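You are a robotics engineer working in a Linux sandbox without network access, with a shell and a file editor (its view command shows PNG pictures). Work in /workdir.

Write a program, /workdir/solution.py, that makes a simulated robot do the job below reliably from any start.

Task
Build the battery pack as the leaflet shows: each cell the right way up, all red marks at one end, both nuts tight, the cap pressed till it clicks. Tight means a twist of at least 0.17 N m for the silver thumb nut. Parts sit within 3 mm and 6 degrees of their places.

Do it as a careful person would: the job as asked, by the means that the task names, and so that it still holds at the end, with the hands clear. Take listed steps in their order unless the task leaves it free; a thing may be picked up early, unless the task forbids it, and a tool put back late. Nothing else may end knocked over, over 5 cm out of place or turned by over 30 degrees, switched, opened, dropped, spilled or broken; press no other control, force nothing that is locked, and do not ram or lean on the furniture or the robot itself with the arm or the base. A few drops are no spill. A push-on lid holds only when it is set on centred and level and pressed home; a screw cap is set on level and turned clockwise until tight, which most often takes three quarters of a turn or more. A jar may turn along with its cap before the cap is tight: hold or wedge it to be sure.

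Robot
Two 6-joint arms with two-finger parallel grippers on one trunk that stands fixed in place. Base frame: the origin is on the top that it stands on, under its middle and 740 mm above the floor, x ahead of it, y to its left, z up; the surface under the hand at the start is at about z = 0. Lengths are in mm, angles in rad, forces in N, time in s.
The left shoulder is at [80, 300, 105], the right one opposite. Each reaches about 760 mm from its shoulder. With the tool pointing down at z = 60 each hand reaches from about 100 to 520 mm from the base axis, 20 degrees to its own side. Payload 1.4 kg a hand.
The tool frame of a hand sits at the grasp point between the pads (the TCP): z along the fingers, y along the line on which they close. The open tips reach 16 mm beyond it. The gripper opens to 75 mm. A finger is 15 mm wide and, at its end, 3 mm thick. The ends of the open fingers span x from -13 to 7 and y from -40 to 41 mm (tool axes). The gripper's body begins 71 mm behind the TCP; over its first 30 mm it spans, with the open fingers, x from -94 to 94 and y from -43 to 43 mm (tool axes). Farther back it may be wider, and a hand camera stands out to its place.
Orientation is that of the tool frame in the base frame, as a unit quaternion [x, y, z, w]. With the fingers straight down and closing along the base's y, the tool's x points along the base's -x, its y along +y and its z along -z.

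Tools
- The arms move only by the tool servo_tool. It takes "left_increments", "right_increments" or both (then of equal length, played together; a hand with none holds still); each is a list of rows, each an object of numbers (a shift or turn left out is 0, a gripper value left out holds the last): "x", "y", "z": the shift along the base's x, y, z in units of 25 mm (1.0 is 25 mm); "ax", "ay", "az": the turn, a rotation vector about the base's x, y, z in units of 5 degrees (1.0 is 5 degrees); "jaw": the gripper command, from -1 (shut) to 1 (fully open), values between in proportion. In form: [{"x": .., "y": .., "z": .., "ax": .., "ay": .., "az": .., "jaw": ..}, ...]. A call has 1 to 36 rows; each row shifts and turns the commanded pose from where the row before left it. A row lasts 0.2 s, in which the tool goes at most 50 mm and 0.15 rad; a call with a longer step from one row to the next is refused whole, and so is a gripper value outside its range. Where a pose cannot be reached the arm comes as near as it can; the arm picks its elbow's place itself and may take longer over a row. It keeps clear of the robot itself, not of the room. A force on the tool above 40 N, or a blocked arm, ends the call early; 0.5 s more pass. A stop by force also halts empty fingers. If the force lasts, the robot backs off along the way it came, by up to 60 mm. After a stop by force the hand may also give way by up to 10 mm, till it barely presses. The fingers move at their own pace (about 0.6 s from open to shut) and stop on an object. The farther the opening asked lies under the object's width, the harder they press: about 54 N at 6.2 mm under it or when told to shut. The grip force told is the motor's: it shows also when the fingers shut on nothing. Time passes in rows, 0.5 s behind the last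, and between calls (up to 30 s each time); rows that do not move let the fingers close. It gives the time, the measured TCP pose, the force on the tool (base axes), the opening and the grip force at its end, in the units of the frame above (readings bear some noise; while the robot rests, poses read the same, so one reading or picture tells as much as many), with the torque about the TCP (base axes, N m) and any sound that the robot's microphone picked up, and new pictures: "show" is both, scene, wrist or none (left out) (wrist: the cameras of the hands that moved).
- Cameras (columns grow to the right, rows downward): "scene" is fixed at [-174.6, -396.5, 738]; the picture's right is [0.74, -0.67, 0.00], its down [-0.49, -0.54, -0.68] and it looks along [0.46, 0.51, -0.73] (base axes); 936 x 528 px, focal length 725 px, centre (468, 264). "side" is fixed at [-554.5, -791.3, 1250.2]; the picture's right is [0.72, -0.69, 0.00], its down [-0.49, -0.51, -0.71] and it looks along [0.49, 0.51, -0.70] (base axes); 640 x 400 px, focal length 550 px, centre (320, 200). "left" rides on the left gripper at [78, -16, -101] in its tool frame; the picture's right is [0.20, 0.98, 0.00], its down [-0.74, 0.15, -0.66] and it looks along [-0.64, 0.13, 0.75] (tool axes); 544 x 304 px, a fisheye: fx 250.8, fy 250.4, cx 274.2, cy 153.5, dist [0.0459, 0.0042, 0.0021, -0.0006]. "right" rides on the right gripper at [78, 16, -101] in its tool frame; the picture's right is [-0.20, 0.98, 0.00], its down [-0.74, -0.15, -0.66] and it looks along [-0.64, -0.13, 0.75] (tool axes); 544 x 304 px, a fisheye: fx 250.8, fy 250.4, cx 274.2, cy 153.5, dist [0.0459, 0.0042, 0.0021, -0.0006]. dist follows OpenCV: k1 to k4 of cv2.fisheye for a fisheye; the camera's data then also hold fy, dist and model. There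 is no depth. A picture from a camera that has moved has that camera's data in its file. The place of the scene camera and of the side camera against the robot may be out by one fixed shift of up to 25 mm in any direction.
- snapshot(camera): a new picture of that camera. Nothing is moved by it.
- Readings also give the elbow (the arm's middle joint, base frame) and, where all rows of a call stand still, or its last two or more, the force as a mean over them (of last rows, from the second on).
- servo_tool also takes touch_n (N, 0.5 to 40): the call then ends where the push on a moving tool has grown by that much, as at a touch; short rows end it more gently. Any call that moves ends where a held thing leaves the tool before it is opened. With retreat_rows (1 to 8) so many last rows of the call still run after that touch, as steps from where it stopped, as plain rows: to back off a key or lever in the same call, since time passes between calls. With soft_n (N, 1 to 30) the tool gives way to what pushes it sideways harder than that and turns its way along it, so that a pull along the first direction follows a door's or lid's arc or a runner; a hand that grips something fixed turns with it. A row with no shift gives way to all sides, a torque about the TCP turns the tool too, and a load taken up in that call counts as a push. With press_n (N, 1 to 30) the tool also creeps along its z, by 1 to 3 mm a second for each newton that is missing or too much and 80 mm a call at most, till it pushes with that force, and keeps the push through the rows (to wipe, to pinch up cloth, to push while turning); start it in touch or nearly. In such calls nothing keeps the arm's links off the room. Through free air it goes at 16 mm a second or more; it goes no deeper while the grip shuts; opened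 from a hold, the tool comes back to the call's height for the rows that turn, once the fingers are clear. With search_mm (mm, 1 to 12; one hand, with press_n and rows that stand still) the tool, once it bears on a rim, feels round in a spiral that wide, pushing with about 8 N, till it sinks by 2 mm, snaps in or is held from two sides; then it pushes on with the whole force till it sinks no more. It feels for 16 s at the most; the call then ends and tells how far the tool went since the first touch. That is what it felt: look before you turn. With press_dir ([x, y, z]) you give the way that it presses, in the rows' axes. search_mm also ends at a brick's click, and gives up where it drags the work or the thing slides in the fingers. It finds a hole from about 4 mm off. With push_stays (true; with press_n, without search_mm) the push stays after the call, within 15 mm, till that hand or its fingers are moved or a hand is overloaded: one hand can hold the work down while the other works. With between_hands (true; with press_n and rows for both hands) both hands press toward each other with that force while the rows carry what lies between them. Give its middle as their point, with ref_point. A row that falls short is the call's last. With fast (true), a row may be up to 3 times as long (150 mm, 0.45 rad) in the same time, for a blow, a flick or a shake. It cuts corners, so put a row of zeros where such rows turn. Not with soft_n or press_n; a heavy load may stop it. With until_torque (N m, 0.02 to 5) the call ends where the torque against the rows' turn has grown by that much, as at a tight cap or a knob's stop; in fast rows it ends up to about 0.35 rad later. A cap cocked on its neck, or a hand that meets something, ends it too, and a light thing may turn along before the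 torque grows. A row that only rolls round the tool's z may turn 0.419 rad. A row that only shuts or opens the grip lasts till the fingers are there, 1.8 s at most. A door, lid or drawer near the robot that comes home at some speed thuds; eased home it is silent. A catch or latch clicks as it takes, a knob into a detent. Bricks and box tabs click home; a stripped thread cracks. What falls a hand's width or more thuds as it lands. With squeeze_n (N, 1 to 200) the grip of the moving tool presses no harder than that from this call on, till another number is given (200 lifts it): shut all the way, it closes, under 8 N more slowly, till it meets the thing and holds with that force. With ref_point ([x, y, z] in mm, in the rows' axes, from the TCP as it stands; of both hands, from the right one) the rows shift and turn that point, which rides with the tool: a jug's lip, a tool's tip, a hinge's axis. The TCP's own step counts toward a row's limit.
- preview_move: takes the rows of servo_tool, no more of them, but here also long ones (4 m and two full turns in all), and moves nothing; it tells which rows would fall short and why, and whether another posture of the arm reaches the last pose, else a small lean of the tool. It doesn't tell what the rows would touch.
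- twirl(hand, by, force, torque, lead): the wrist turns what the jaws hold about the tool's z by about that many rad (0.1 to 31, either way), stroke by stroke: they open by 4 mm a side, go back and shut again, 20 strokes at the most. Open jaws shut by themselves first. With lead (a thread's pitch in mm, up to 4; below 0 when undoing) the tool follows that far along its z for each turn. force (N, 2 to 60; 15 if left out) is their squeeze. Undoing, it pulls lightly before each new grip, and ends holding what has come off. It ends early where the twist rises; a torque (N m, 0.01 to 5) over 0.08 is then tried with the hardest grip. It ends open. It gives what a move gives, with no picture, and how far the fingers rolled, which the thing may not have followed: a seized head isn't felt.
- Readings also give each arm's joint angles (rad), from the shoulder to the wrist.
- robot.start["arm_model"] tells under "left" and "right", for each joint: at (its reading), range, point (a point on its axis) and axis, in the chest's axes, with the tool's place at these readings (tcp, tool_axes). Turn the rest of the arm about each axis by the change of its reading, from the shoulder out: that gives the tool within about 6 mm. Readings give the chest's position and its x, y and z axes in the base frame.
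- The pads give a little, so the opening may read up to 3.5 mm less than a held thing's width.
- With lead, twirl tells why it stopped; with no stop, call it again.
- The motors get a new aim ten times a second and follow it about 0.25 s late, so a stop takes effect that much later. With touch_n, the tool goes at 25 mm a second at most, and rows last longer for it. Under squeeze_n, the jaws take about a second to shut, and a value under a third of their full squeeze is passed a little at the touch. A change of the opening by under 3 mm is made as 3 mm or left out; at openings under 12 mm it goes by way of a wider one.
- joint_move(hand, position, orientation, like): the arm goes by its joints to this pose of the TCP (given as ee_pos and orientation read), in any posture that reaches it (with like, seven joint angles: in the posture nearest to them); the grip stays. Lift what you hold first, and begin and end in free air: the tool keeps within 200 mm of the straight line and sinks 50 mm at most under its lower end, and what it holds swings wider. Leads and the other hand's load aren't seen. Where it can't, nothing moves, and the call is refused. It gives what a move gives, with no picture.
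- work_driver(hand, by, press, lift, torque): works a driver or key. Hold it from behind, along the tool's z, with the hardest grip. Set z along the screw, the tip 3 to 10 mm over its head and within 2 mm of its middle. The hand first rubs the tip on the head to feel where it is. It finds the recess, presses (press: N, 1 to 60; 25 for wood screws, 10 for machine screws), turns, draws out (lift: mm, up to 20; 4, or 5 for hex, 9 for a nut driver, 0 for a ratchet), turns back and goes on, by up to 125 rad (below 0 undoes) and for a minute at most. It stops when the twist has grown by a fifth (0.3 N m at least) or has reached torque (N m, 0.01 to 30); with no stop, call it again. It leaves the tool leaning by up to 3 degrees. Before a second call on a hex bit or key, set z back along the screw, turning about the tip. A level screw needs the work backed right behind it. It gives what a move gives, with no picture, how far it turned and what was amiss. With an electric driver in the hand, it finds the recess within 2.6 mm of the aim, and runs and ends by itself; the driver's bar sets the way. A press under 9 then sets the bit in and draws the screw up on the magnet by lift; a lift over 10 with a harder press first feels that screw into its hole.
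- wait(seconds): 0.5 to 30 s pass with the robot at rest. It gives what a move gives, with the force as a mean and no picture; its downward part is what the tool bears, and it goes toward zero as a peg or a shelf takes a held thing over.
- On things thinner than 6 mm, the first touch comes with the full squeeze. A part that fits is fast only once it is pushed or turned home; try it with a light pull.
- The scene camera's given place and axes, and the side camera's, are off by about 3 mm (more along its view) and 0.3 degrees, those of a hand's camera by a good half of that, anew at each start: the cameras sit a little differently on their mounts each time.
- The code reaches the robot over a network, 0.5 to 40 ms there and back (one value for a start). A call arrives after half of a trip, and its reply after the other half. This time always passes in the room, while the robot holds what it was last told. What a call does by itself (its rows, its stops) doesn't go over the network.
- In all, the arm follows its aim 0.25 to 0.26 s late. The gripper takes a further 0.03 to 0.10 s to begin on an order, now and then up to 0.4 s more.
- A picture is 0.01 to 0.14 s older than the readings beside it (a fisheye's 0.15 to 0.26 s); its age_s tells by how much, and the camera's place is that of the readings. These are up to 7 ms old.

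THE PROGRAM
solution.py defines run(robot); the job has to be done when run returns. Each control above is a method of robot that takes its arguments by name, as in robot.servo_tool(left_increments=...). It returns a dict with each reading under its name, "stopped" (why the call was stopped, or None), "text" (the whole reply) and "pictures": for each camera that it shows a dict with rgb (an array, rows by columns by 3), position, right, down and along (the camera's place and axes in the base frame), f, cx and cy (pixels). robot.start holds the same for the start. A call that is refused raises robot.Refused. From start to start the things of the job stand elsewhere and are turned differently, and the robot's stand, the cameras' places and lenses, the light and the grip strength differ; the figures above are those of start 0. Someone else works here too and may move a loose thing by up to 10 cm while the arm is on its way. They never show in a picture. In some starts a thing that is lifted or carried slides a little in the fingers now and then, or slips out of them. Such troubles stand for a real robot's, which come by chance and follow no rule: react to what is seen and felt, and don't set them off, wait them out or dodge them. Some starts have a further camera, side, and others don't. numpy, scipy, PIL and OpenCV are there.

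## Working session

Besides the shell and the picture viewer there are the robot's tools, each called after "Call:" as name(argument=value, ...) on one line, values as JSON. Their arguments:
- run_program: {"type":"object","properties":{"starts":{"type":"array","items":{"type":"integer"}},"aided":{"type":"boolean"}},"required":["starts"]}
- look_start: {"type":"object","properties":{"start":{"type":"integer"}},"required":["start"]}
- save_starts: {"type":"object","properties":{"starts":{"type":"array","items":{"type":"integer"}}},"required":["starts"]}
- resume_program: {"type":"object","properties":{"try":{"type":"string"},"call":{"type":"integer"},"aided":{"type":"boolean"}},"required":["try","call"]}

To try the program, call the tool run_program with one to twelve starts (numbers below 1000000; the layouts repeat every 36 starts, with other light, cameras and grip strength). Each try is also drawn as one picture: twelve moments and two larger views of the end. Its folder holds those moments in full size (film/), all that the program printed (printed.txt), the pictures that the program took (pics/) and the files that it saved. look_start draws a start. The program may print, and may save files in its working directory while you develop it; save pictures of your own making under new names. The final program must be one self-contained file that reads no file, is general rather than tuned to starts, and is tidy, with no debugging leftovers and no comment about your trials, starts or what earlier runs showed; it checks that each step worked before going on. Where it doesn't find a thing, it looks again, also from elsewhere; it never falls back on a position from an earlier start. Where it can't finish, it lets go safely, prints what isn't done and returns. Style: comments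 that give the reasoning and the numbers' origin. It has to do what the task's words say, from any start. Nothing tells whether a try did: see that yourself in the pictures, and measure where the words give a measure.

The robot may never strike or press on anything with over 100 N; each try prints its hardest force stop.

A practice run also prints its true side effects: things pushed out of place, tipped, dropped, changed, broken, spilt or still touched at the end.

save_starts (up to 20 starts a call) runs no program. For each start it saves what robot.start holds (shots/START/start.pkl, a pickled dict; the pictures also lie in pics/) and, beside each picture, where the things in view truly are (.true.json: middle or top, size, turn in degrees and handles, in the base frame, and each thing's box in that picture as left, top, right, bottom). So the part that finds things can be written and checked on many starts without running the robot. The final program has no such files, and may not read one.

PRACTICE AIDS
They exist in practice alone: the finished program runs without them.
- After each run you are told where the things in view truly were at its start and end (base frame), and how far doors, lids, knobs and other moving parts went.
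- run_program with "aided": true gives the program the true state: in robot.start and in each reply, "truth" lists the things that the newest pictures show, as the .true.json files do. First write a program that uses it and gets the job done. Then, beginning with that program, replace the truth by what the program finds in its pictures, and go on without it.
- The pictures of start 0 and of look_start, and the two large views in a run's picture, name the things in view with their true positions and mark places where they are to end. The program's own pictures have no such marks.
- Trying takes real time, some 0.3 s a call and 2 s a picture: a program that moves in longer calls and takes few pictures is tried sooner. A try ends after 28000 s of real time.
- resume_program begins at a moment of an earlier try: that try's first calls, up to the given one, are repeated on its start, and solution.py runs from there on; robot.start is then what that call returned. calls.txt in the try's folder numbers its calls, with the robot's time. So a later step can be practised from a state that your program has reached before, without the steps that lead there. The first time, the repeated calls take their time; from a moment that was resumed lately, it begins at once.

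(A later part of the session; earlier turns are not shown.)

Call:
run_program(starts=[183,193,180,186,188,190,197,200,204,208,211,213])

```text
start 183: the program ran to its end; ended at 1734 s after 966 calls; force stops 0; side effects: none; picture: runs/055_start183/film.png
truly, at the start (base frame, mm): cell case middle [103.0, -116.0, 51.0], turned -60.0 degrees; teal cell middle [375.0, 217.0, 33.0], turned -50.0 degrees; teal cell middle [365.0, 107.0, 39.0], turned -90.0 degrees; teal cell middle [281.0, 193.0, 15.0], turned -109.0 degrees; teal cell middle [267.0, 150.0, 15.0], turned -109.0 degrees; teal cell middle [365.0, 62.0, 39.0], turned -90.0 degrees; teal cell middle [365.0, 17.0, 39.0], turned -90.0 degrees; teal cell middle [252.0, 106.0, 15.0], turned -109.0 degrees; teal cell middle [238.0, 65.0, 15.0], turned -109.0 degrees; yellow side panel middle [431.0, 67.0, 31.0], turned -71.0 degrees; yellow side panel middle [469.0, 80.0, 31.0], turned -71.0 degrees; white cell frame middle [207.0, -282.0, 17.0], turned -125.0 degrees; red contact plate middle [280.0, -168.0, 6.0], turned -79.0 degrees; blue bridge plate middle [295.0, -108.0, 6.0], turned 5.0 degrees; black contact plate middle [434.0, -47.0, 6.0], turned -78.0 degrees; green balance board middle [402.0, -110.0, 3.0], turned 6.0 degrees
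truly, at the end (base frame, mm): cell case middle [228.0, -57.0, 51.0], turned -100.0 degrees; teal cell middle [222.0, -19.0, 36.0], turned -73.0 degrees; teal cell middle [238.0, -70.0, 36.0], turned 158.0 degrees; teal cell middle [234.0, -95.0, 36.0], turned -90.0 degrees; teal cell middle [210.0, -90.0, 36.0], turned 135.0 degrees; teal cell middle [214.0, -66.0, 36.0], turned 174.0 degrees; teal cell middle [246.0, -24.0, 37.0], turned 6.0 degrees; teal cell middle [242.0, -47.0, 37.0], turned -1.0 degrees; teal cell middle [218.0, -43.0, 36.0], turned -158.0 degrees; yellow side panel middle [252.0, -60.0, 37.0], turned -100.0 degrees; yellow side panel middle [202.0, -52.0, 37.0], turned -100.0 degrees; white cell frame middle [228.0, -57.0, 68.0], turned -100.0 degrees; red contact plate middle [234.0, -21.0, 75.0], turned 80.0 degrees; blue bridge plate middle [228.0, -56.0, 75.0], turned 79.0 degrees; black contact plate middle [221.0, -93.0, 75.0], turned -100.0 degrees; green balance board middle [228.0, -57.0, 84.0], turned -100.0 degrees
346 s: the cell slipped from the fingers
950 s: the board slipped from the fingers
The pack is built.

start 193: the program ran to its end; ended at 1487 s after 926 calls; force stops 0; side effects: none; picture: runs/055_start193/film.png
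truly, at the start (base frame, mm): cell case middle [346.0, 85.0, 51.0], turned -75.0 degrees; teal cell middle [318.0, 371.0, 33.0], turned 165.0 degrees; teal cell middle [372.0, 345.0, 39.0], turned -87.0 degrees; teal cell middle [229.0, 374.0, 15.0], turned -83.0 degrees; teal cell middle [234.0, 329.0, 15.0], turned -83.0 degrees; teal cell middle [374.0, 300.0, 39.0], turned -87.0 degrees; teal cell middle [377.0, 255.0, 39.0], turned -87.0 degrees; teal cell middle [240.0, 282.0, 15.0], turned -83.0 degrees; teal cell middle [246.0, 240.0, 15.0], turned -83.0 degrees; yellow side panel middle [453.0, 239.0, 31.0], turned -86.0 degrees; yellow side panel middle [493.0, 242.0, 31.0], turned -86.0 degrees; white cell frame middle [136.0, 123.0, 11.0], turned -93.0 degrees; red contact plate middle [182.0, -80.0, 6.0], turned 148.0 degrees; blue bridge plate middle [448.0, 26.0, 6.0], turned 173.0 degrees; black contact plate middle [172.0, 94.0, 6.0], turned 178.0 degrees; green balance board middle [367.0, -144.0, 18.0], turned -92.0 degrees
truly, at the end (base frame, mm): cell case middle [249.0, 37.0, 51.0], turned -83.0 degrees; teal cell middle [256.0, 74.0, 37.0], turned 142.0 degrees; teal cell middle [262.0, 27.0, 36.0], turned -170.0 degrees; teal cell middle [265.0, 3.0, 36.0], turned 151.0 degrees; teal cell middle [260.0, 50.0, 37.0], turned 30.0 degrees; teal cell middle [238.0, 24.0, 36.0], turned -155.0 degrees; teal cell middle [232.0, 71.0, 37.0], turned -170.0 degrees; teal cell middle [235.0, 47.0, 36.0], turned 178.0 degrees; teal cell middle [241.0, 0.0, 36.0], turned -15.0 degrees; yellow side panel middle [273.0, 41.0, 37.0], turned -83.0 degrees; yellow side panel middle [224.0, 34.0, 37.0], turned -83.0 degrees; white cell frame middle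 [249.0, 37.0, 68.0], turned -83.0 degrees; red contact plate middle [245.0, 72.0, 75.0], turned 97.0 degrees; blue bridge plate middle [249.0, 36.0, 75.0], turned 97.0 degrees; black contact plate middle [252.0, 2.0, 75.0], turned -83.0 degrees; green balance board middle [249.0, 36.0, 84.0], turned -83.0 degrees
The pack is built.

start 180: the program ran to its end; ended at 1672 s after 1085 calls; force stops 0; side effects: none; picture: runs/055_start180/film.png
truly, at the start (base frame, mm): cell case middle [363.0, -66.0, 51.0], turned 156.0 degrees; teal cell middle [263.0, 347.0, 33.0], turned 28.0 degrees; teal cell middle [308.0, 136.0, 39.0], turned -90.0 degrees; teal cell middle [200.0, 256.0, 15.0], turned -86.0 degrees; teal cell middle [203.0, 211.0, 15.0], turned -86.0 degrees; teal cell middle [308.0, 91.0, 39.0], turned -90.0 degrees; teal cell middle [308.0, 46.0, 39.0], turned -90.0 degrees; teal cell middle [206.0, 164.0, 15.0], turned -86.0 degrees; teal cell middle [209.0, 121.0, 15.0], turned -86.0 degrees; yellow side panel middle [401.0, 248.0, 31.0], turned -83.0 degrees; yellow side panel middle [440.0, 253.0, 31.0], turned -83.0 degrees; white cell frame middle [177.0, -175.0, 5.0], turned -97.0 degrees; red contact plate middle [484.0, -59.0, 6.0], turned -120.0 degrees; blue bridge plate middle [464.0, 29.0, 6.0], turned 177.0 degrees; black contact plate middle [385.0, 151.0, 6.0], turned 66.0 degrees; green balance board middle [156.0, 8.0, 10.0], turned 11.0 degrees
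truly, at the end (base frame, mm): cell case middle [233.0, 13.0, 51.0], turned 96.0 degrees; teal cell middle [249.0, -22.0, 37.0], turned -54.0 degrees; teal cell middle [243.0, 26.0, 36.0], turned -83.0 degrees; teal cell middle [217.0, 47.0, 36.0], turned 145.0 degrees; teal cell middle [246.0, 2.0, 36.0], turned 180.0 degrees; teal cell middle [220.0, 23.0, 36.0], turned -53.0 degrees; teal cell middle [225.0, -24.0, 37.0], turned 142.0 degrees; teal cell middle [241.0, 50.0, 36.0], turned 12.0 degrees; teal cell middle [222.0, -1.0, 37.0], turned 59.0 degrees; yellow side panel middle [208.0, 10.0, 37.0], turned -84.0 degrees; yellow side panel middle [258.0, 17.0, 37.0], turned -84.0 degrees; white cell frame middle [233.0, 13.0, 68.0], turned -84.0 degrees; red contact plate middle [236.0, -23.0, 75.0], turned -83.0 degrees; blue bridge plate middle [233.0, 13.0, 75.0], turned 96.0 degrees; black contact plate middle [229.0, 48.0, 75.0], turned 95.0 degrees; green balance board middle [232.0, 13.0, 84.0], turned 96.0 degrees
The pack is built.

start 186: the program ran to its end; ended at 2035 s after 1957 calls; force stops 0; side effects: none; picture: runs/055_start186/film.png
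truly, at the start (base frame, mm): cell case middle [145.0, 66.0, 51.0], turned 81.0 degrees; teal cell middle [336.0, 221.0, 33.0], turned 168.0 degrees; teal cell middle [351.0, 68.0, 39.0], turned -91.0 degrees; teal cell middle [255.0, 154.0, 15.0], turned -90.0 degrees; teal cell middle [255.0, 109.0, 15.0], turned -90.0 degrees; teal cell middle [350.0, 23.0, 39.0], turned -91.0 degrees; teal cell middle [349.0, -22.0, 39.0], turned -91.0 degrees; teal cell middle [255.0, 61.0, 15.0], turned -90.0 degrees; teal cell middle [255.0, 19.0, 15.0], turned -90.0 degrees; yellow side panel middle [414.0, 87.0, 31.0], turned -78.0 degrees; yellow side panel middle [453.0, 95.0, 31.0], turned -78.0 degrees; white cell frame middle [235.0, -162.0, 18.0], turned -27.0 degrees; red contact plate middle [369.0, -101.0, 6.0], turned -145.0 degrees; blue bridge plate middle [424.0, 214.0, 6.0], turned 175.0 degrees; black contact plate middle [453.0, 0.0, 6.0], turned -91.0 degrees; green balance board middle [190.0, -348.0, 12.0], turned 112.0 degrees
truly, at the end (base frame, mm): cell case middle [170.0, -1.0, 51.0], turned 98.0 degrees; teal cell middle [180.0, 12.0, 36.0], turned 85.0 degrees; teal cell middle [156.0, 9.0, 36.0], turned -54.0 degrees; teal cell middle [160.0, -15.0, 36.0], turned -15.0 degrees; teal cell middle [183.0, -12.0, 36.0], turned 89.0 degrees; teal cell middle [163.0, -39.0, 36.0], turned -131.0 degrees; teal cell middle [186.0, -36.0, 36.0], turned -70.0 degrees; teal cell middle [177.0, 36.0, 36.0], turned -4.0 degrees; teal cell middle [153.0, 33.0, 36.0], turned -60.0 degrees; yellow side panel middle [144.0, -4.0, 37.0], turned -82.0 degrees; yellow side panel middle [194.0, 2.0, 37.0], turned -82.0 degrees; white cell frame middle [170.0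, -2.0, 68.0], turned 98.0 degrees; red contact plate middle [174.0, -37.0, 75.0], turned -82.0 degrees; blue bridge plate middle [170.0, -2.0, 75.0], turned 98.0 degrees; black contact plate middle [165.0, 34.0, 75.0], turned -83.0 degrees; green balance board middle [169.0, -1.0, 84.0], turned 98.0 degrees
961 s: the board is not where it was
The pack is built.

start 188: the program ran to its end; ended at 1747 s after 1745 calls; force stops 0; side effects: none; picture: runs/055_start188/film.png
truly, at the start (base frame, mm): cell case middle [416.0, 300.0, 51.0], turned 161.0 degrees; teal cell middle [208.0, 654.0, 33.0], turned 37.0 degrees; teal cell middle [364.0, 526.0, 39.0], turned -82.0 degrees; teal cell middle [236.0, 546.0, 15.0], turned -86.0 degrees; teal cell middle [239.0, 502.0, 15.0], turned -86.0 degrees; teal cell middle [370.0, 481.0, 39.0], turned -82.0 degrees; teal cell middle [375.0, 437.0, 39.0], turned -82.0 degrees; teal cell middle [243.0, 454.0, 15.0], turned -86.0 degrees; teal cell middle [246.0, 412.0, 15.0], turned -86.0 degrees; yellow side panel middle [438.0, 500.0, 31.0], turned -87.0 degrees; yellow side panel middle [478.0, 502.0, 31.0], turned -87.0 degrees; white cell frame middle [102.0, 39.0, 8.0], turned 96.0 degrees; red contact plate middle [164.0, 252.0, 6.0], turned 139.0 degrees; blue bridge plate middle [133.0, 371.0, 6.0], turned 78.0 degrees; black contact plate middle [477.0, 624.0, 6.0], turned -112.0 degrees; green balance board middle [269.0, 292.0, 16.0], turned 107.0 degrees
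truly, at the end (base frame, mm): cell case middle [171.0, -70.0, 51.0], turned 98.0 degrees; teal cell middle [188.0, -104.0, 37.0], turned -76.0 degrees; teal cell middle [158.0, -60.0, 36.0], turned 164.0 degrees; teal cell middle [161.0, -83.0, 37.0], turned -60.0 degrees; teal cell middle [155.0, -36.0, 36.0], turned 152.0 degrees; teal cell middle [164.0, -107.0, 37.0], turned -136.0 degrees; teal cell middle [181.0, -56.0, 36.0], turned 119.0 degrees; teal cell middle [178.0, -33.0, 36.0], turned -61.0 degrees; teal cell middle [184.0, -80.0, 36.0], turned -46.0 degrees; yellow side panel middle [145.0, -72.0, 37.0], turned 98.0 degrees; yellow side panel middle [197.0, -66.0, 37.0], turned 98.0 degrees; white cell frame middle [171.0, -70.0, 68.0], turned 97.0 degrees; red contact plate middle [176.0, -105.0, 75.0], turned -83.0 degrees; blue bridge plate middle [171.0, -70.0, 75.0], turned -83.0 degrees; black contact plate middle [166.0, -35.0, 75.0], turned 97.0 degrees; green balance board middle [171.0, -69.0, 84.0], turned 98.0 degrees
1213 s: the nut is not where it was
The pack is built.

start 190: the program ran to its end; ended at 1756 s after 1151 calls; force stops 0; side effects: bp plus is still touched; picture: runs/055_start190/film.png
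truly, at the start (base frame, mm): cell case middle [315.0, -10.0, 51.0], turned -90.0 degrees; teal cell middle [367.0, 290.0, 33.0], turned -38.0 degrees; teal cell middle [336.0, 191.0, 39.0], turned -88.0 degrees; teal cell middle [228.0, 291.0, 15.0], turned -91.0 degrees; teal cell middle [227.0, 246.0, 15.0], turned -91.0 degrees; teal cell middle [338.0, 146.0, 39.0], turned -88.0 degrees; teal cell middle [339.0, 101.0, 39.0], turned -88.0 degrees; teal cell middle [227.0, 199.0, 15.0], turned -91.0 degrees; teal cell middle [226.0, 156.0, 15.0], turned -91.0 degrees; yellow side panel middle [450.0, 195.0, 31.0], turned -89.0 degrees; yellow side panel middle [490.0, 196.0, 31.0], turned -89.0 degrees; white cell frame middle [164.0, -105.0, 14.0], turned -132.0 degrees; red contact plate middle [172.0, 13.0, 6.0], turned -10.0 degrees; blue bridge plate middle [399.0, -42.0, 6.0], turned -153.0 degrees; black contact plate middle [409.0, 108.0, 6.0], turned 76.0 degrees; green balance board middle [349.0, -269.0, 17.0], turned -73.0 degrees
truly, at the end (base frame, mm): cell case middle [272.0, 9.0, 51.0], turned -77.0 degrees; teal cell middle [252.0, 42.0, 37.0], turned -115.0 degrees; teal cell middle [287.0, 0.0, 37.0], turned -105.0 degrees; teal cell middle [292.0, -23.0, 37.0], turned 65.0 degrees; teal cell middle [269.0, -28.0, 37.0], turned 175.0 degrees; teal cell middle [263.0, -5.0, 37.0], turned -150.0 degrees; teal cell middle [276.0, 47.0, 37.0], turned -105.0 degrees; teal cell middle [282.0, 24.0, 37.0], turned -37.0 degrees; teal cell middle [258.0, 18.0, 37.0], turned 5.0 degrees; yellow side panel middle [296.0, 15.0, 37.0], turned -77.0 degrees; yellow side panel middle [248.0, 4.0, 37.0], turned -77.0 degrees; white cell frame middle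 [374.0, -318.0, 15.0], turned -157.0 degrees; red contact plate middle [266.0, -346.0, 207.0], turned -11.0 degrees; blue bridge plate middle [399.0, -42.0, 6.0], turned -153.0 degrees; black contact plate middle [409.0, 108.0, 6.0], turned 76.0 degrees; green balance board middle [349.0, -270.0, 17.0], turned -73.0 degrees
344 s: the cell slipped from the fingers
436 s: no hand can get at the cell
651 s: no hand can get at the cell
745 s: no hand can get at the cell
837 s: no hand can get at the cell
1208 s: the frame does not go in
1378 s: the frame does not go in
1485 s: the red plate does not sit in its place
1544 s: the pack is not to be seen
1597 s: the pack is not to be seen
1649 s: the pack is not to be seen
1702 s: the pack is not to be seen
1756 s: the pack is not to be seen
Stopped, as the pack is not to be seen. Not done:
  put in the red plate at x -36, y 0 of the case
  put in the blue plate at x 0, y 0 of the case
  put in the black plate at x 36, y 0 of the case
  put in the board at x 0, y 0 of the case
  put in the cover at x 0, y 0 of the case
  put in the nut at x -60, y 0 of the case
  run the first nut down
  put in the nut at x 60, y 0 of the case
  tighten the second nut
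  tighten the first nut
  put in the cap at x -12, y 0 of the case

start 197: the program ran to its end; ended at 2018 s after 1144 calls; force stops 0; side effects: none; picture: runs/055_start197/film.png
truly, at the start (base frame, mm): cell case middle [348.0, -130.0, 51.0], turned -86.0 degrees; teal cell middle [319.0, 204.0, 33.0], turned -116.0 degrees; teal cell middle [350.0, 103.0, 39.0], turned -100.0 degrees; teal cell middle [214.0, 153.0, 15.0], turned -89.0 degrees; teal cell middle [215.0, 108.0, 15.0], turned -89.0 degrees; teal cell middle [342.0, 59.0, 39.0], turned -100.0 degrees; teal cell middle [335.0, 14.0, 39.0], turned -100.0 degrees; teal cell middle [216.0, 60.0, 15.0], turned -89.0 degrees; teal cell middle [217.0, 18.0, 15.0], turned -89.0 degrees; yellow side panel middle [423.0, 59.0, 31.0], turned -83.0 degrees; yellow side panel middle [463.0, 64.0, 31.0], turned -83.0 degrees; white cell frame middle [218.0, -363.0, 20.0], turned -40.0 degrees; red contact plate middle [490.0, -39.0, 6.0], turned 50.0 degrees; blue bridge plate middle [471.0, -104.0, 6.0], turned -83.0 degrees; black contact plate middle [520.0, 171.0, 6.0], turned -156.0 degrees; green balance board middle [199.0, -152.0, 17.0], turned -65.0 degrees
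truly, at the end (base frame, mm): cell case middle [272.0, -84.0, 51.0], turned -74.0 degrees; teal cell middle [263.0, -98.0, 37.0], turned 108.0 degrees; teal cell middle [286.0, -92.0, 36.0], turned -86.0 degrees; teal cell middle [270.0, -121.0, 36.0], turned -98.0 degrees; teal cell middle [280.0, -68.0, 37.0], turned 98.0 degrees; teal cell middle [273.0, -46.0, 37.0], turned 35.0 degrees; teal cell middle [250.0, -52.0, 37.0], turned -99.0 degrees; teal cell middle [293.0, -115.0, 36.0], turned 100.0 degrees; teal cell middle [257.0, -75.0, 37.0], turned -52.0 degrees; yellow side panel middle [296.0, -76.0, 37.0], turned -74.0 degrees; yellow side panel middle [247.0, -90.0, 37.0], turned -74.0 degrees; white cell frame middle [272.0, -83.0, 68.0], turned -74.0 degrees; red contact plate middle [262.0, -48.0, 75.0], turned 106.0 degrees; blue bridge plate middle [273.0, -82.0, 75.0], turned -74.0 degrees; black contact plate middle [282.0, -118.0, 75.0], turned 106.0 degrees; green balance board middle [272.0, -83.0, 84.0], turned -74.0 degrees
1406 s: the nut is not where it was
The pack is built.

start 200: the program ran to its end; ended at 1725 s after 999 calls; force stops 0; side effects: none; picture: runs/055_start200/film.png
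truly, at the start (base frame, mm): cell case middle [387.0, 22.0, 51.0], turned 32.0 degrees; teal cell middle [292.0, 322.0, 33.0], turned -141.0 degrees; teal cell middle [346.0, 211.0, 39.0], turned -76.0 degrees; teal cell middle [235.0, 252.0, 15.0], turned -89.0 degrees; teal cell middle [236.0, 207.0, 15.0], turned -89.0 degrees; teal cell middle [357.0, 168.0, 39.0], turned -76.0 degrees; teal cell middle [368.0, 124.0, 39.0], turned -76.0 degrees; teal cell middle [237.0, 160.0, 15.0], turned -89.0 degrees; teal cell middle [238.0, 117.0, 15.0], turned -89.0 degrees; yellow side panel middle [439.0, 233.0, 31.0], turned -102.0 degrees; yellow side panel middle [478.0, 225.0, 31.0], turned -102.0 degrees; white cell frame middle [332.0, -269.0, 15.0], turned 161.0 degrees; red contact plate middle [127.0, -197.0, 6.0], turned 174.0 degrees; blue bridge plate middle [135.0, 83.0, 6.0], turned -67.0 degrees; black contact plate middle [195.0, 316.0, 6.0], turned 68.0 degrees; green balance board middle [244.0, -13.0, 17.0], turned -76.0 degrees
truly, at the end (base frame, mm): cell case middle [230.0, 0.0, 51.0], turned -99.0 degrees; teal cell middle [224.0, 37.0, 37.0], turned 121.0 degrees; teal cell middle [216.0, -10.0, 36.0], turned -86.0 degrees; teal cell middle [236.0, -38.0, 36.0], turned -79.0 degrees; teal cell middle [213.0, -34.0, 36.0], turned 59.0 degrees; teal cell middle [240.0, -14.0, 36.0], turned -115.0 degrees; teal cell middle [248.0, 33.0, 37.0], turned -115.0 degrees; teal cell middle [244.0, 10.0, 37.0], turned 102.0 degrees; teal cell middle [220.0, 14.0, 37.0], turned -46.0 degrees; yellow side panel middle [205.0, 4.0, 37.0], turned 81.0 degrees; yellow side panel middle [254.0, -4.0, 37.0], turned 81.0 degrees; white cell frame middle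 [230.0, 0.0, 68.0], turned -99.0 degrees; red contact plate middle [237.0, 35.0, 75.0], turned -99.0 degrees; blue bridge plate middle [230.0, 0.0, 75.0], turned -99.0 degrees; black contact plate middle [225.0, -36.0, 75.0], turned -99.0 degrees; green balance board middle [231.0, -1.0, 84.0], turned -99.0 degrees
The pack is built.

start 204: the program ran to its end; ended at 870 s after 538 calls; force stops 0; side effects: bp plus is still touched; picture: runs/055_start204/film.png
truly, at the start (base frame, mm): cell case middle [306.0, 36.0, 51.0], turned 91.0 degrees; teal cell middle [312.0, 335.0, 33.0], turned -119.0 degrees; teal cell middle [381.0, 258.0, 39.0], turned -94.0 degrees; teal cell middle [227.0, 338.0, 15.0], turned -103.0 degrees; teal cell middle [217.0, 294.0, 15.0], turned -103.0 degrees; teal cell middle [377.0, 214.0, 39.0], turned -94.0 degrees; teal cell middle [374.0, 169.0, 39.0], turned -94.0 degrees; teal cell middle [206.0, 248.0, 15.0], turned -103.0 degrees; teal cell middle [196.0, 207.0, 15.0], turned -103.0 degrees; yellow side panel middle [449.0, 260.0, 31.0], turned -80.0 degrees; yellow side panel middle [488.0, 267.0, 31.0], turned -80.0 degrees; white cell frame middle [193.0, -160.0, 9.0], turned 179.0 degrees; red contact plate middle [149.0, 64.0, 6.0], turned 45.0 degrees; blue bridge plate middle [153.0, -60.0, 6.0], turned 0.0 degrees; black contact plate middle [428.0, 8.0, 6.0], turned -125.0 degrees; green balance board middle [421.0, 33.0, 13.0], turned 122.0 degrees
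truly, at the end (base frame, mm): cell case middle [291.0, 12.0, 51.0], turned 83.0 degrees; teal cell middle [274.0, -22.0, 37.0], turned 98.0 degrees; teal cell middle [280.0, 25.0, 37.0], turned 154.0 degrees; teal cell middle [307.0, 46.0, 37.0], turned -179.0 degrees; teal cell middle [301.0, -2.0, 37.0], turned 137.0 degrees; teal cell middle [298.0, -25.0, 37.0], turned -132.0 degrees; teal cell middle [304.0, 22.0, 37.0], turned 169.0 degrees; teal cell middle [277.0, 1.0, 37.0], turned 105.0 degrees; teal cell middle [284.0, 49.0, 37.0], turned 150.0 degrees; yellow side panel middle [266.0, 16.0, 37.0], turned -97.0 degrees; yellow side panel middle [316.0, 9.0, 37.0], turned -98.0 degrees; white cell frame middle [350.0, 348.0, 5.0], turned 39.0 degrees; red contact plate middle [268.0, 352.0, 213.0], turned -164.0 degrees; blue bridge plate middle [153.0, -60.0, 6.0], turned 0.0 degrees; black contact plate middle [428.0, 8.0, 6.0], turned -125.0 degrees; green balance board middle [426.0, 38.0, 12.0], turned 125.0 degrees
639 s: the red plate does not sit in its place
659 s: the red plate is not where it was
713 s: the pack is not to be seen
766 s: the pack is not to be seen
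818 s: the pack is not to be seen
870 s: the pack is not to be seen
Stopped, as the pack is not to be seen. Not done:
  put in the red plate at x -36, y 0 of the case
  put in the blue plate at x 0, y 0 of the case
  put in the black plate at x 36, y 0 of the case
  put in the board at x 0, y 0 of the case
  put in the cover at x 0, y 0 of the case
  put in the nut at x -60, y 0 of the case
  run the first nut down
  put in the nut at x 60, y 0 of the case
  tighten the second nut
  tighten the first nut
  put in the cap at x -12, y 0 of the case

start 208: the program ran to its end; ended at 1516 s after 847 calls; force stops 0; side effects: none; picture: runs/055_start208/film.png
truly, at the start (base frame, mm): cell case middle [315.0, 40.0, 51.0], turned -90.0 degrees; teal cell middle [398.0, 296.0, 33.0], turned 146.0 degrees; teal cell middle [362.0, 263.0, 39.0], turned -88.0 degrees; teal cell middle [273.0, 306.0, 15.0], turned -96.0 degrees; teal cell middle [269.0, 261.0, 15.0], turned -96.0 degrees; teal cell middle [363.0, 218.0, 39.0], turned -88.0 degrees; teal cell middle [364.0, 173.0, 39.0], turned -88.0 degrees; teal cell middle [264.0, 214.0, 15.0], turned -96.0 degrees; teal cell middle [259.0, 171.0, 15.0], turned -96.0 degrees; yellow side panel middle [445.0, 258.0, 31.0], turned -80.0 degrees; yellow side panel middle [485.0, 264.0, 31.0], turned -80.0 degrees; white cell frame middle [171.0, -129.0, 13.0], turned -169.0 degrees; red contact plate middle [498.0, 5.0, 6.0], turned -5.0 degrees; blue bridge plate middle [83.0, 35.0, 6.0], turned 170.0 degrees; black contact plate middle [349.0, 417.0, 6.0], turned -172.0 degrees; green balance board middle [408.0, 30.0, 3.0], turned -80.0 degrees
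truly, at the end (base frame, mm): cell case middle [244.0, 28.0, 51.0], turned -109.0 degrees; teal cell middle [245.0, 66.0, 37.0], turned 40.0 degrees; teal cell middle [252.0, 13.0, 37.0], turned 0.0 degrees; teal cell middle [221.0, -1.0, 36.0], turned 3.0 degrees; teal cell middle [244.0, -9.0, 36.0], turned -12.0 degrees; teal cell middle [267.0, 59.0, 37.0], turned -134.0 degrees; teal cell middle [229.0, 21.0, 36.0], turned -87.0 degrees; teal cell middle [260.0, 36.0, 37.0], turned -73.0 degrees; teal cell middle [237.0, 44.0, 37.0], turned -30.0 degrees; yellow side panel middle [268.0, 20.0, 37.0], turned -109.0 degrees; yellow side panel middle [219.0, 36.0, 37.0], turned -109.0 degrees; white cell frame middle [245.0, 29.0, 68.0], turned -109.0 degrees; red contact plate middle [256.0, 62.0, 75.0], turned -109.0 degrees; blue bridge plate middle [244.0, 29.0, 75.0], turned -109.0 degrees; green balance board middle [244.0, 28.0, 84.0], turned -109.0 degrees; grey pack cover middle [244.0, 28.0, 93.0], turned -109.0 degrees
The pack is built.

start 211: the program ran to its end; ended at 1685 s after 967 calls; force stops 0; side effects: none; picture: runs/055_start211/film.png
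truly, at the start (base frame, mm): cell case middle [301.0, 54.0, 51.0], turned 103.0 degrees; teal cell middle [352.0, 459.0, 33.0], turned 80.0 degrees; teal cell middle [350.0, 343.0, 39.0], turned -91.0 degrees; teal cell middle [230.0, 359.0, 15.0], turned -89.0 degrees; teal cell middle [231.0, 314.0, 15.0], turned -89.0 degrees; teal cell middle [349.0, 298.0, 39.0], turned -91.0 degrees; teal cell middle [348.0, 253.0, 39.0], turned -91.0 degrees; teal cell middle [232.0, 266.0, 15.0], turned -89.0 degrees; teal cell middle [234.0, 224.0, 15.0], turned -89.0 degrees; yellow side panel middle [444.0, 287.0, 31.0], turned -98.0 degrees; yellow side panel middle [483.0, 281.0, 31.0], turned -98.0 degrees; white cell frame middle [148.0, -48.0, 5.0], turned -98.0 degrees; red contact plate middle [445.0, -5.0, 6.0], turned -44.0 degrees; blue bridge plate middle [406.0, 110.0, 6.0], turned 23.0 degrees; black contact plate middle [148.0, 69.0, 6.0], turned 15.0 degrees; green balance board middle [358.0, -121.0, 18.0], turned -87.0 degrees
truly, at the end (base frame, mm): cell case middle [248.0, 41.0, 51.0], turned 90.0 degrees; teal cell middle [260.0, 5.0, 37.0], turned 3.0 degrees; teal cell middle [236.0, 53.0, 36.0], turned 132.0 degrees; teal cell middle [236.0, 77.0, 36.0], turned 139.0 degrees; teal cell middle [260.0, 77.0, 36.0], turned 158.0 degrees; teal cell middle [261.0, 53.0, 36.0], turned -153.0 degrees; teal cell middle [236.0, 5.0, 37.0], turned 178.0 degrees; teal cell middle [236.0, 29.0, 36.0], turned -68.0 degrees; teal cell middle [260.0, 29.0, 36.0], turned -9.0 degrees; yellow side panel middle [223.0, 41.0, 37.0], turned 90.0 degrees; yellow side panel middle [273.0, 41.0, 37.0], turned 90.0 degrees; white cell frame middle [248.0, 41.0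, 68.0], turned -90.0 degrees; red contact plate middle [249.0, 5.0, 75.0], turned 89.0 degrees; blue bridge plate middle [248.0, 41.0, 75.0], turned -91.0 degrees; black contact plate middle [249.0, 77.0, 75.0], turned 90.0 degrees; green balance board middle [248.0, 41.0, 84.0], turned 90.0 degrees
The pack is built.

start 213: the program ran to its end; ended at 1719 s after 1077 calls; force stops 0; side effects: none; picture: runs/055_start213/film.png
truly, at the start (base frame, mm): cell case middle [309.0, -130.0, 51.0], turned -90.0 degrees; teal cell middle [325.0, 242.0, 33.0], turned -10.0 degrees; teal cell middle [360.0, 124.0, 39.0], turned -97.0 degrees; teal cell middle [187.0, 138.0, 15.0], turned -78.0 degrees; teal cell middle [196.0, 94.0, 15.0], turned -78.0 degrees; teal cell middle [355.0, 79.0, 39.0], turned -97.0 degrees; teal cell middle [349.0, 35.0, 39.0], turned -97.0 degrees; teal cell middle [206.0, 48.0, 15.0], turned -78.0 degrees; teal cell middle [215.0, 6.0, 15.0], turned -78.0 degrees; yellow side panel middle [423.0, 94.0, 31.0], turned -95.0 degrees; yellow side panel middle [463.0, 91.0, 31.0], turned -95.0 degrees; white cell frame middle [347.0, -375.0, 18.0], turned 95.0 degrees; red contact plate middle [465.0, -199.0, 6.0], turned 161.0 degrees; black contact plate middle [518.0, 144.0, 6.0], turned 13.0 degrees; green balance board middle [412.0, -129.0, 15.0], turned -63.0 degrees; grey pack cover middle [189.0, -360.0, 12.0], turned -78.0 degrees
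truly, at the end (base frame, mm): cell case middle [287.0, 5.0, 51.0], turned -83.0 degrees; teal cell middle [271.0, 40.0, 37.0], turned -18.0 degrees; teal cell middle [274.0, 15.0, 37.0], turned -151.0 degrees; teal cell middle [298.0, 19.0, 36.0], turned -47.0 degrees; teal cell middle [294.0, 42.0, 36.0], turned -120.0 degrees; teal cell middle [300.0, -5.0, 36.0], turned -75.0 degrees; teal cell middle [280.0, -31.0, 36.0], turned 162.0 degrees; teal cell middle [304.0, -29.0, 36.0], turned 163.0 degrees; yellow side panel middle [312.0, 9.0, 37.0], turned -83.0 degrees; yellow side panel middle [261.0, 2.0, 37.0], turned -83.0 degrees; white cell frame middle [287.0, 6.0, 68.0], turned -83.0 degrees; red contact plate middle [282.0, 42.0, 75.0], turned -82.0 degrees; green balance board middle [287.0, 6.0, 84.0], turned -83.0 degrees; grey pack cover middle [288.0, 6.0, 93.0], turned -83.0 degrees; silver thumb nut middle [295.0, -54.0, 99.0], turned -173.0 degrees; silver thumb nut middle [280.0, 65.0, 99.0], turned -15.0 degrees
The pack is built.
```

View /workdir/runs/055_start204/film.png

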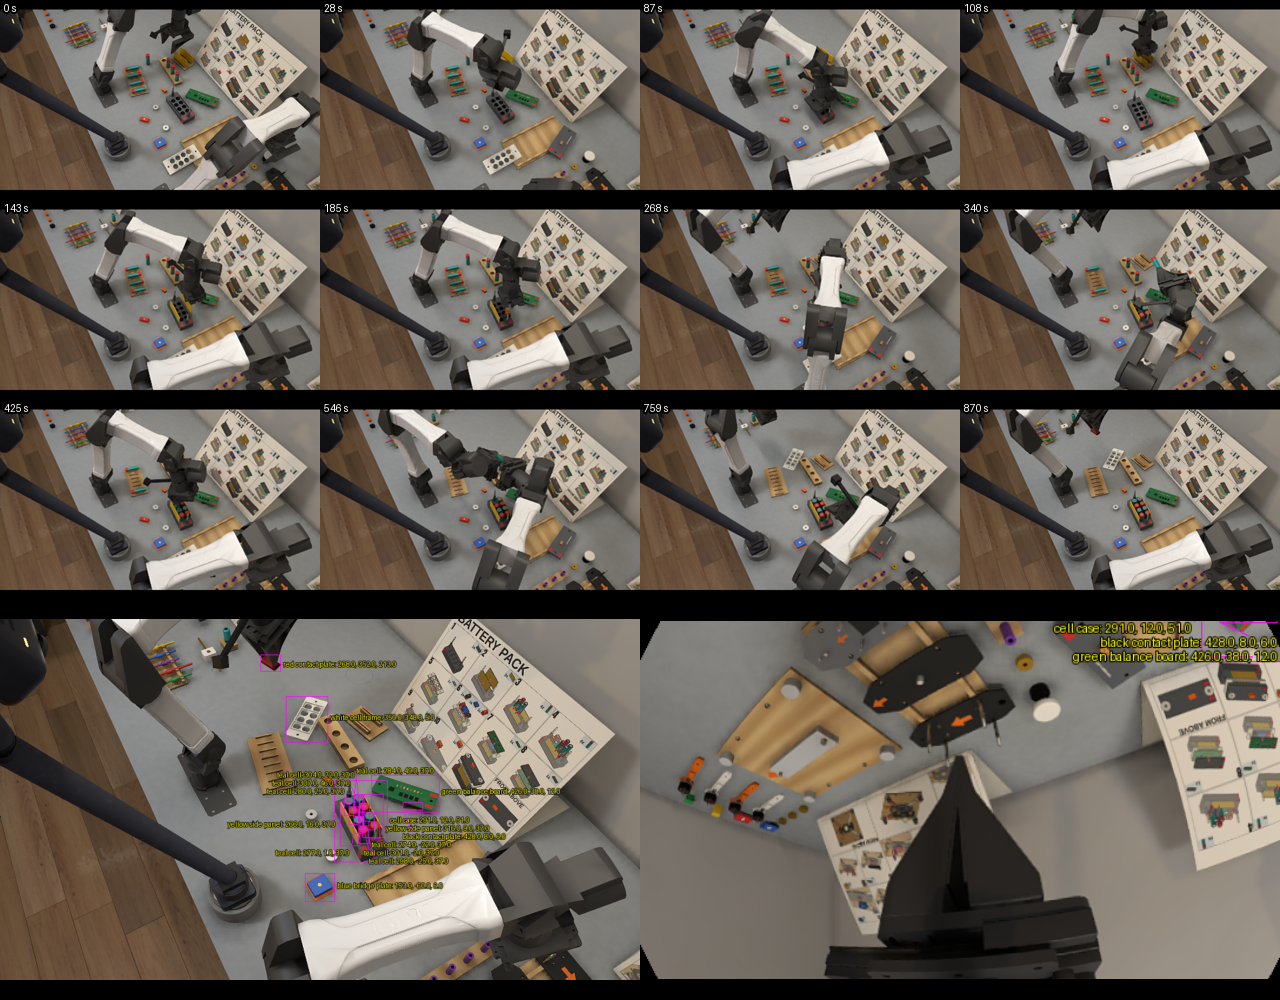

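View /workdir/runs/055_start190/film.png

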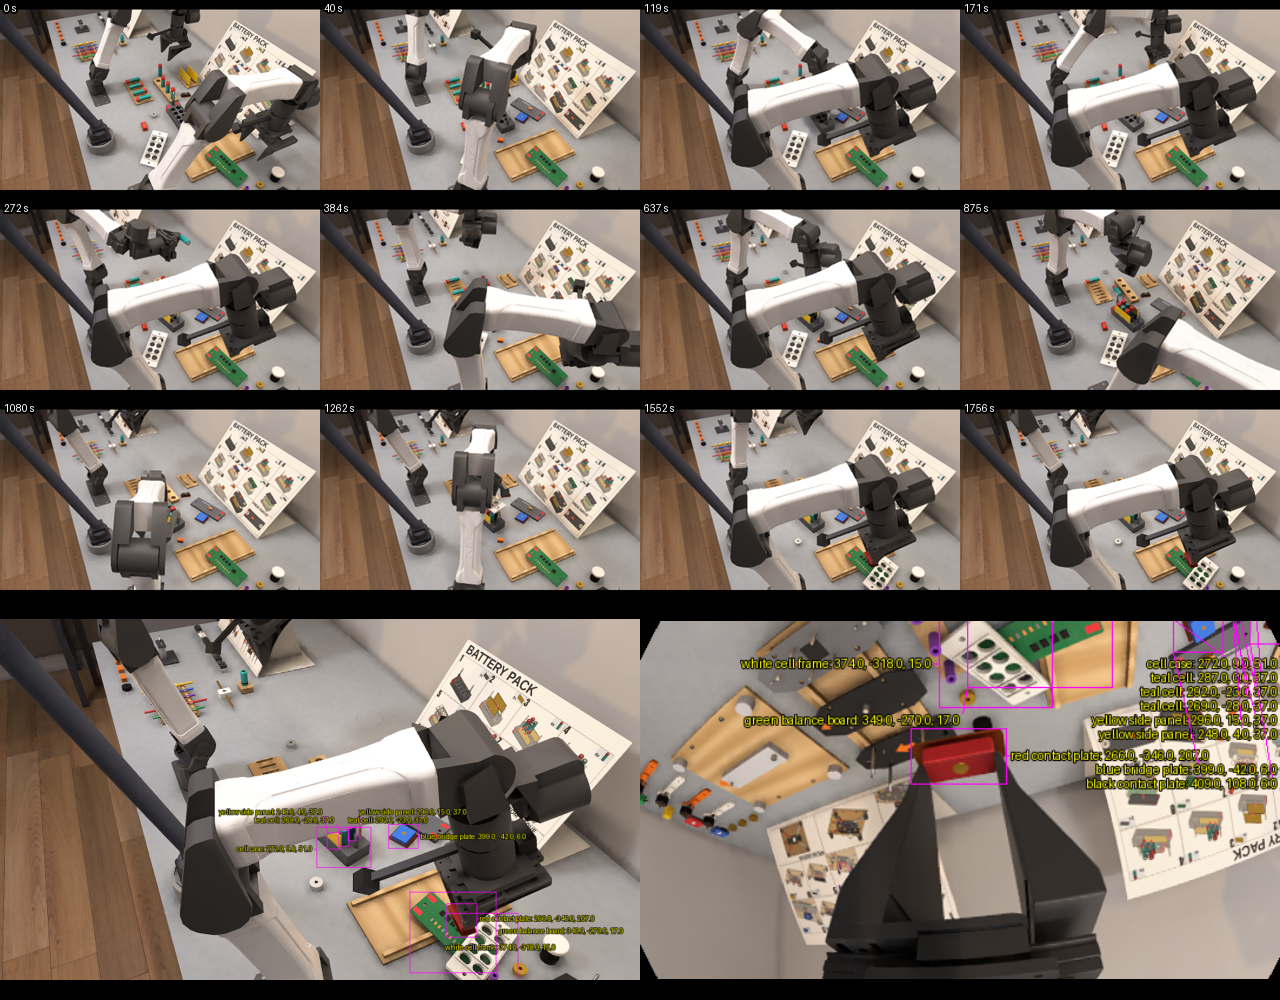

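```bash
cd /workdir; awk '$2>520 && $2<660' runs/055_start204/calls.txt | awk '{printf "%s:%s ", $1,$2}'; echo; ls runs/055_start204/pics | grep png | awk -F_ '$1>360 && $1<480' | tr '\n' ' '; cat src/87_table.py
```

```text
340:520.4 341:521.5 342:522.9 343:523.6 344:532.5 345:533.2 346:540.7 347:541.4 348:542.4 349:543.1 350:544.2 351:545.0 352:545.7 353:546.8 354:547.9 355:549.2 356:549.9 357:555.3 358:562.7 359:563.4 360:565.0 361:565.8 362:566.5 363:567.2 364:568.0 365:569.2 366:569.9 367:571.0 368:572.1 369:572.8 370:573.0 371:573.1 372:577.1 373:577.8 374:578.7 375:579.4 376:580.6 377:581.3 378:582.0 379:583.6 380:584.9 381:585.6 382:591.3 383:592.0 384:593.8 385:594.5 386:595.2 387:595.9 388:597.2 389:598.3 390:599.4 391:600.5 392:601.8 393:602.9 394:603.6 395:603.9 396:603.9 397:604.0 398:604.0 399:604.1 400:604.1 401:604.2 402:604.2 403:604.3 404:604.3 405:604.4 406:604.4 407:609.2 408:615.7 409:616.4 410:617.4 411:618.1 412:619.3 413:620.0 414:620.7 415:621.8 416:623.1 417:623.9 418:627.4 419:628.1 420:629.1 421:629.9 422:630.6 423:631.4 424:632.3 425:633.0 426:633.7 427:634.4 428:635.2 429:636.1 430:637.2 431:638.4 432:639.1 433:645.0 434:646.5 435:651.7 436:656.9 437:657.6 438:658.4 439:659.1 
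368_right.png 374_left.png 377_left.png 382_left.png 384_left.png 386_right.png 388_right.png 396_right.png 399_right.png 403_right.png 409_right.png 414_right.png 416_right.png 422_right.png 424_right.png 428_right.png 435_right.png 451_left.png 453_left.png 459_left.png 461_left.png 463_left.png 469_left.png 474_left.png # ------------------------------------------------------ moving things about

SITES = range(166, 400, 12), range(-132, 133, 12), np.arange(0, 360, 7.5)       # x, y and heading of the pack
FEET = np.array([(-40, 0)] + [arm_base(hand)[:2] for hand in HANDS])        # the robot's own parts


class Mover(Handler):
    """Sets things down elsewhere on the table, and gets the part for a place into a hand."""

    def margins(self, thing, poses, points, but=()):
        """For each pose of a thing, how far each point of its plan is from all else on the table."""
        free, own = self.bare.copy(), self.belief.family(thing)
        outlines = [(t, carry(self.belief.where(t), t.shape.corners)) for t in self.belief.things if t not in own]
        for other, corners in outlines + list(self.raised.items()):
            if other not in but:
                fill(free, corners, 0)
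        cells = (points @ poses[:, :2, :2].transpose(0, 2, 1) + poses[:, None, :2, 3] - MAP_XY[0, 0]) / CELL
        return sample(cv2.distanceTransform(free, cv2.DIST_L2, 5) * CELL, cells[..., ::-1])

    def spots(self, thing, xs, ys, headings, but=()):
        """Poses on the bare table that leave room round a thing, and a price for having little."""
        poses = np.array([shift(x, y) for x, y in grid(xs, ys)])[:, None] @ [turn(z=a * DEG) for a in headings]
        poses, low, high = poses.reshape(-1, 4, 4), thing.shape.corners.min(0), thing.shape.corners.max(0)
        plan = grid(np.linspace(low[0], high[0], 11), np.linspace(low[1], high[1], 5))
        least = self.margins(thing, poses, plan, but).min(1)
        return poses[least > 9], 3 * ramp(least[least > 9], 45, 9) ** 2

    def plan_move(self, thing, choices, poses, prices, bound=np.inf):
        """The cheapest way, under a bound, to get a thing to one of some poses on the table: hand, grip and pose."""
        best = bound, None, None, None
        for hand in () if not len(poses) else [thing.parent] if thing.parent else HANDS:
            planner, M = Planner(self, hand, thing), self.belief.where(thing)
            cost, grip = 0, Grip(inv(thing.pose), self.width(hand), 0, 0)
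            far = np.linalg.norm(poses[:, :2, 3] - arm_base(hand)[:2], axis=1)
            effort = strain(poses @ grip.tool, hand) if thing.parent else 20 * ramp(far, 440, 520)
            few = np.argsort(prices + effort)[:400]
            ways = np.stack([shift(z=z) @ poses[few] for z in (1, 16, LIFT)], 1)
            if not thing.parent:
                cost, grip = planner.carry(choices, M, ways, best[0], prices=prices[few])
            way = planner.put_down(grip, ways, prices=prices[few])[1] if grip else None
            best = best if way is None else (cost, hand, grip, poses[few[way]])
        note('relocate', thing.kind, best[1], round(best[0], 2), best[2] and best[2].tool[:3, 3].round())
        return best[1:]

    def relocate(self, thing, poses, prices, bound=np.inf):
        """Carries a thing to the best of some poses on the table. False if there is no way."""
        hand, grip, spot = self.plan_move(thing, grips_on(thing.kind, self.belief.where(thing)), poses, prices, bound)
        if grip:
            self.park(OTHER[hand])
            if not thing.parent:
                self.take(hand, thing, grip)
            self.set_down(hand, spot)
        return grip is not None

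    def shove(self, slab):
        """Drags a slab to where the fingers have room beside it, with the fingertips pressed on it at a few newtons."""
        M, moves, press = self.belief.where(slab), grid(*[np.arange(-108, 109, 4)] * 2), shift(z=-7)
        start = shift(*M[:2, 3]) @ turn(z=heading(M))
        poses, midway = (np.array([shift(*part * move) @ start for move in moves]) for part in (1, 0.5))
        plan, moved = grid(np.linspace(-66, 66, 11), np.linspace(-25, 25, 5)), np.linalg.norm(moves, axis=1)
        now, passing, then = (self.margins(slab, at, plan, [slab]) for at in (start[None], midway, poses))
        # It has to end on the bare table, and must not be dragged over more than it lies on already.
        able = (then.min(1) > 1) & ((passing < 1).sum(1) <= (now < 1).sum())
        taking = np.inf
        for x in (-42, 0, 42):      # where along it the fingers may take it
            room = self.margins(slab, poses, grid((x - 8, x + 8), (-33, 33)), [slab]).min(1)
            far = np.linalg.norm((poses @ shift(x))[:, None, :2, 3] - FEET[1:], axis=2).min(1)
            taking = np.minimum(taking, 9 * ramp(room, 14, 2) + 6 * ramp(far, 370, 480) + 6 * ramp(far, 200, 140))
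        prices = taking + 3 * ramp(then.min(1), 25, 1) + moved / 30 + 6 * ramp(moved, 20, 8)
        hand, grip, spot = self.plan_move(slab, PRESSES[slab.kind], poses[able], prices[able])
        if grip:
            self.close_in(hand, slab, grip)
            note('shove', (spot - M)[:3, 3].round())
            self.glide(hand, press @ self.belief.where(hand), 20)
            self.glide(hand, press @ spot @ grip.tool, 25)
            for _ in range(8):      # the arm gives, so the aim moves on by what is missing
                lag = np.clip((spot @ grip.tool - self.belief.where(hand))[:2, 3], -8, 8)
                if np.linalg.norm(lag) < 2 or self.play({hand: self.line(hand, shift(*lag) @ self.aims[hand], 25)}):
                    break
            self.withdraw(hand, LIFT)

    def set_down(self, hand, M):
        belief, thing = self.belief, self.held(hand)
        note('set down', M[:3, 3], round(heading(M) / DEG))
        self.travel(hand, shift(z=LIFT) @ M @ inv(thing.pose))
        self.see(hand, thing)
        self.glide(hand, shift(z=12) @ M @ inv(thing.pose), 50)
        self.glide(hand, shift(z=-1.5) @ M @ inv(thing.pose), 20)
        note('height', belief.where(thing)[2, 3].round(1))
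        self.jaws(hand, self.grasps[hand] + 12)
        belief.hand_to(thing, None, spread(2.5, 2.5, 3, 3, 3, 2))
        belief.rest(thing, M[2, 3], 0.2, 0.1)
        self.laid.append(M[:2, 3])
        self.withdraw(hand, LIFT)
        self.see(hand, thing)

    def put_aside(self, thing, site=None):
        """Sets a part down well clear of the pack, or of its future site, where it can later be put in from."""
        site = self.belief.where(self.case) if site is None else site
        poses, prices = self.spots(thing, range(100, 461, 20), range(-400, 601, 20), range(0, 360, 30))
        moved = np.linalg.norm((poses - self.belief.where(thing))[:, :2, 3], axis=1)
        room = footprint_gap(site, poses[:, None, :2, 3]) - thing.shape.solids[0].radius
        prices += 3 * ramp(np.linalg.norm(poses[:, None, :2, 3] - FEET, axis=2), 220, 130).sum(1)
        prices += moved / 300 + 6 * ramp(moved, 130, 40) * (thing.parent is None) + 12 * ramp(room, 70, 0) ** 2
        taken = [t.place for t in self.seated()]
        ways = self.ways(next(p for p in PLACES if p.kind == thing.kind and p not in taken), site)
        onward = np.full(len(poses), 6.0)
        for hand, grip in itertools.product(HANDS, GRIPS[thing.kind]):
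            cost = grip.cost + strain(ways @ grip.tool, hand).max(1).min()
            if cost < onward.min() + 0.7:
                onward = np.minimum(onward, cost + strain(poses @ grip.tool, hand))
        return self.relocate(thing, poses, prices + onward)

    def shut_in(self, thing, site):
        """Whether a part would be hard to get at with the pack built at a site, all else being gone."""
        belief, M = self.belief, self.belief.where(thing)
        if footprint_gap(site, M[None, :2, 3]) > 130:
            return False
        real, costs = (belief.things, self.ground), []
        belief.things, self.ground = [thing], self.ground.copy()
        for top in (0, 66 if thing.kind in ("cell", "panel") else STUD_TOP):
            fill(self.ground, carry(site, SHAPES["case"].corners), top)
            costs.append(min(Planner(self, hand, thing).carry(grips_on(thing.kind, M), M)[0] for hand in HANDS))
        belief.things, self.ground = real
        return costs[1] > costs[0] + 3

    def site_case(self):
        """Moves the case to a site that suits the arms better, after the flat parts that would be in its way."""
        if self.case.parent is None and self.failures > 3:      # a poor site may still do
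            return
        if self.case.parent is None:
            now, things = site_cost(self.belief.where(self.case)), self.loose()
            flat = [t for t in things if t.kind not in ("cell", "panel")]
            poses, prices = self.spots(self.case, *SITES, flat)
            gaps = np.array([footprint_gap(poses, carry(self.belief.where(t), t.shape.skin[::13])) for t in things])
            needs = np.array([[30.0 * (t in flat)] for t in things])       # how much room each part needs
            dues = np.array([6 if t not in flat else 3.5 if t in self.raised else 2 if t.kind in SLABS else 0.8
                             for t in things])
            prices += site_cost(poses)
            for _ in range(12):
                totals = prices + dues @ (gaps < needs)
                note('site', round(now, 1), len(prices) and round(totals.min(), 1))
                if not (totals < now - 1).any():
                    return
                best = totals.argmin()
                site = poses[best]
                cramped = [i for i, t in enumerate(things) if gaps[i, best] >= needs[i] and self.shut_in(t, site)]
                if not cramped:
                    break
                needs[cramped, 0] = gaps[cramped, best] + 10
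            for thing, close in zip(things, gaps[:, best] < needs[:, 0]):
                upper = self.uppermost(thing)
                if close and thing in flat and self.put_aside(upper, site) and upper in self.raised:
                    self.survey()
                    return self.site_case()
        poses, prices = self.spots(self.case, *SITES)
        if self.case.parent is None:
            prices += 4 * ramp(np.linalg.norm(poses[:, :2, 3] - site[:2, 3], axis=1), 0, 60)
        self.relocate(self.case, poses, prices + site_cost(poses), np.inf if self.case.parent else now + 2)

    def make_room(self, thing):
        """Moves a flat neighbour, or else the pack, away from a part that no hand can get at."""
        at = self.belief.where(thing)[None, :2, 3]
        gaps = {t: np.linalg.norm(carry(self.belief.where(t), t.shape.skin)[:, :2] - at, axis=1).min()
                for t in self.loose() if t is not thing and t.kind not in ("cell", "panel")}
        if self.shut_in(thing, self.belief.where(self.case)) and not self.astray(thing):
            poses, prices = self.spots(self.case, *SITES)
            prices += site_cost(poses) + 20 * ramp(footprint_gap(poses, at), 130, 30)
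            if self.relocate(self.case, poses, prices):
                return True
        return any(self.put_aside(t) for t in sorted(gaps, key=gaps.get) if gaps[t] < 60)

    def uppermost(self, thing):
        """The part itself, or the one that lies on it."""
        points = carry(self.belief.where(thing), thing.shape.skin) + 3 * EZ
        for other in self.loose():
            over = [(self.belief.where(other), solid) for solid in other.shape.solids]
            if (other is not thing and other.kind not in ("cell", "panel")
                    and hidden(points[0] + 3000 * EZ, points, over, -1).mean() > 0.01):
                return other
        return thing

    def seek(self, kind):
        """Looks round for a kind of part. If none shows, a slab that may hide one is moved: first those that lie
        raised, then any that still lie as they were found, since a few millimetres of height are hard to see."""
        self.survey()
        if not self.loose(kind):
            slabs = [t for t in self.loose() if t in self.raised or t.kind in SLABS and self.missing[kind]
                     and all(np.linalg.norm(at - t.pose[:2, 3]) > 25 for at in self.laid)]
            slabs.sort(key=lambda t: -SLABS.index(t.kind))
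            if not any(self.put_aside(self.uppermost(t)) for t in slabs):
                self.missing[kind] += 1
            if self.missing[kind] > 4:
                raise Stuck(f"no {kind} is to be seen")

    def fetch(self, place):
        """Takes a part for a place, or does what has to be done before that."""
        things = self.loose(place.kind)
        if not things:
            return self.seek(place.kind)
        things = [t for t in things if self.astray(t)] or things
        hand, thing, grip = self.plan(place, [t for t in things if self.uppermost(t) is t])
        if grip:
            note('plan', place.kind, hand, round(grip.cost, 2), 'pitch', round(np.arccos(np.clip(-grip.tool[2, 2], -1, 1)) / DEG), grip.tool[:3, 3].round())
            self.park(OTHER[hand])
            self.take(hand, thing, grip)
        elif not (place.kind not in ("cell", "panel") and any(self.put_aside(self.uppermost(t)) for t in things)
                  or self.failures and any(map(self.make_room, things))):
            raise Wedged(self.uppermost(things[0]))

    def bring(self, place):
        """Gets a part for a place into a hand, in a grip that it can be put in with. Returns that hand."""
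        for _ in range(9):
            hand = next(filter(self.held, HANDS), None)
            thing = self.held(hand) if hand else None
            right = thing and thing.kind == place.kind and thing is not self.spoilt
            fit = right and self.way_in(hand, place) is not None
            if thing is None:
                self.fetch(place)
            elif thing.kind == "cell":
                end, need = int(np.sign(inv(thing.pose)[2, 3])), -1 if place.flipped else 1
                if end == need and abs(thing.pose[2, 2]) > 0.7 and fit:
                    return hand
                self.hand_over(hand, -end, self.ways(place) if -end == need else None)
            elif fit:
                return hand
            elif thing.pose[2, 2] > -0.6:       # it was found fallen over, and is not held from above
                self.hand_over(hand, 1, None if self.failures > 2 else self.ways(place))
            elif not self.put_aside(thing):
                break
        raise Stuck(f"no {place.kind} could be brought")
```

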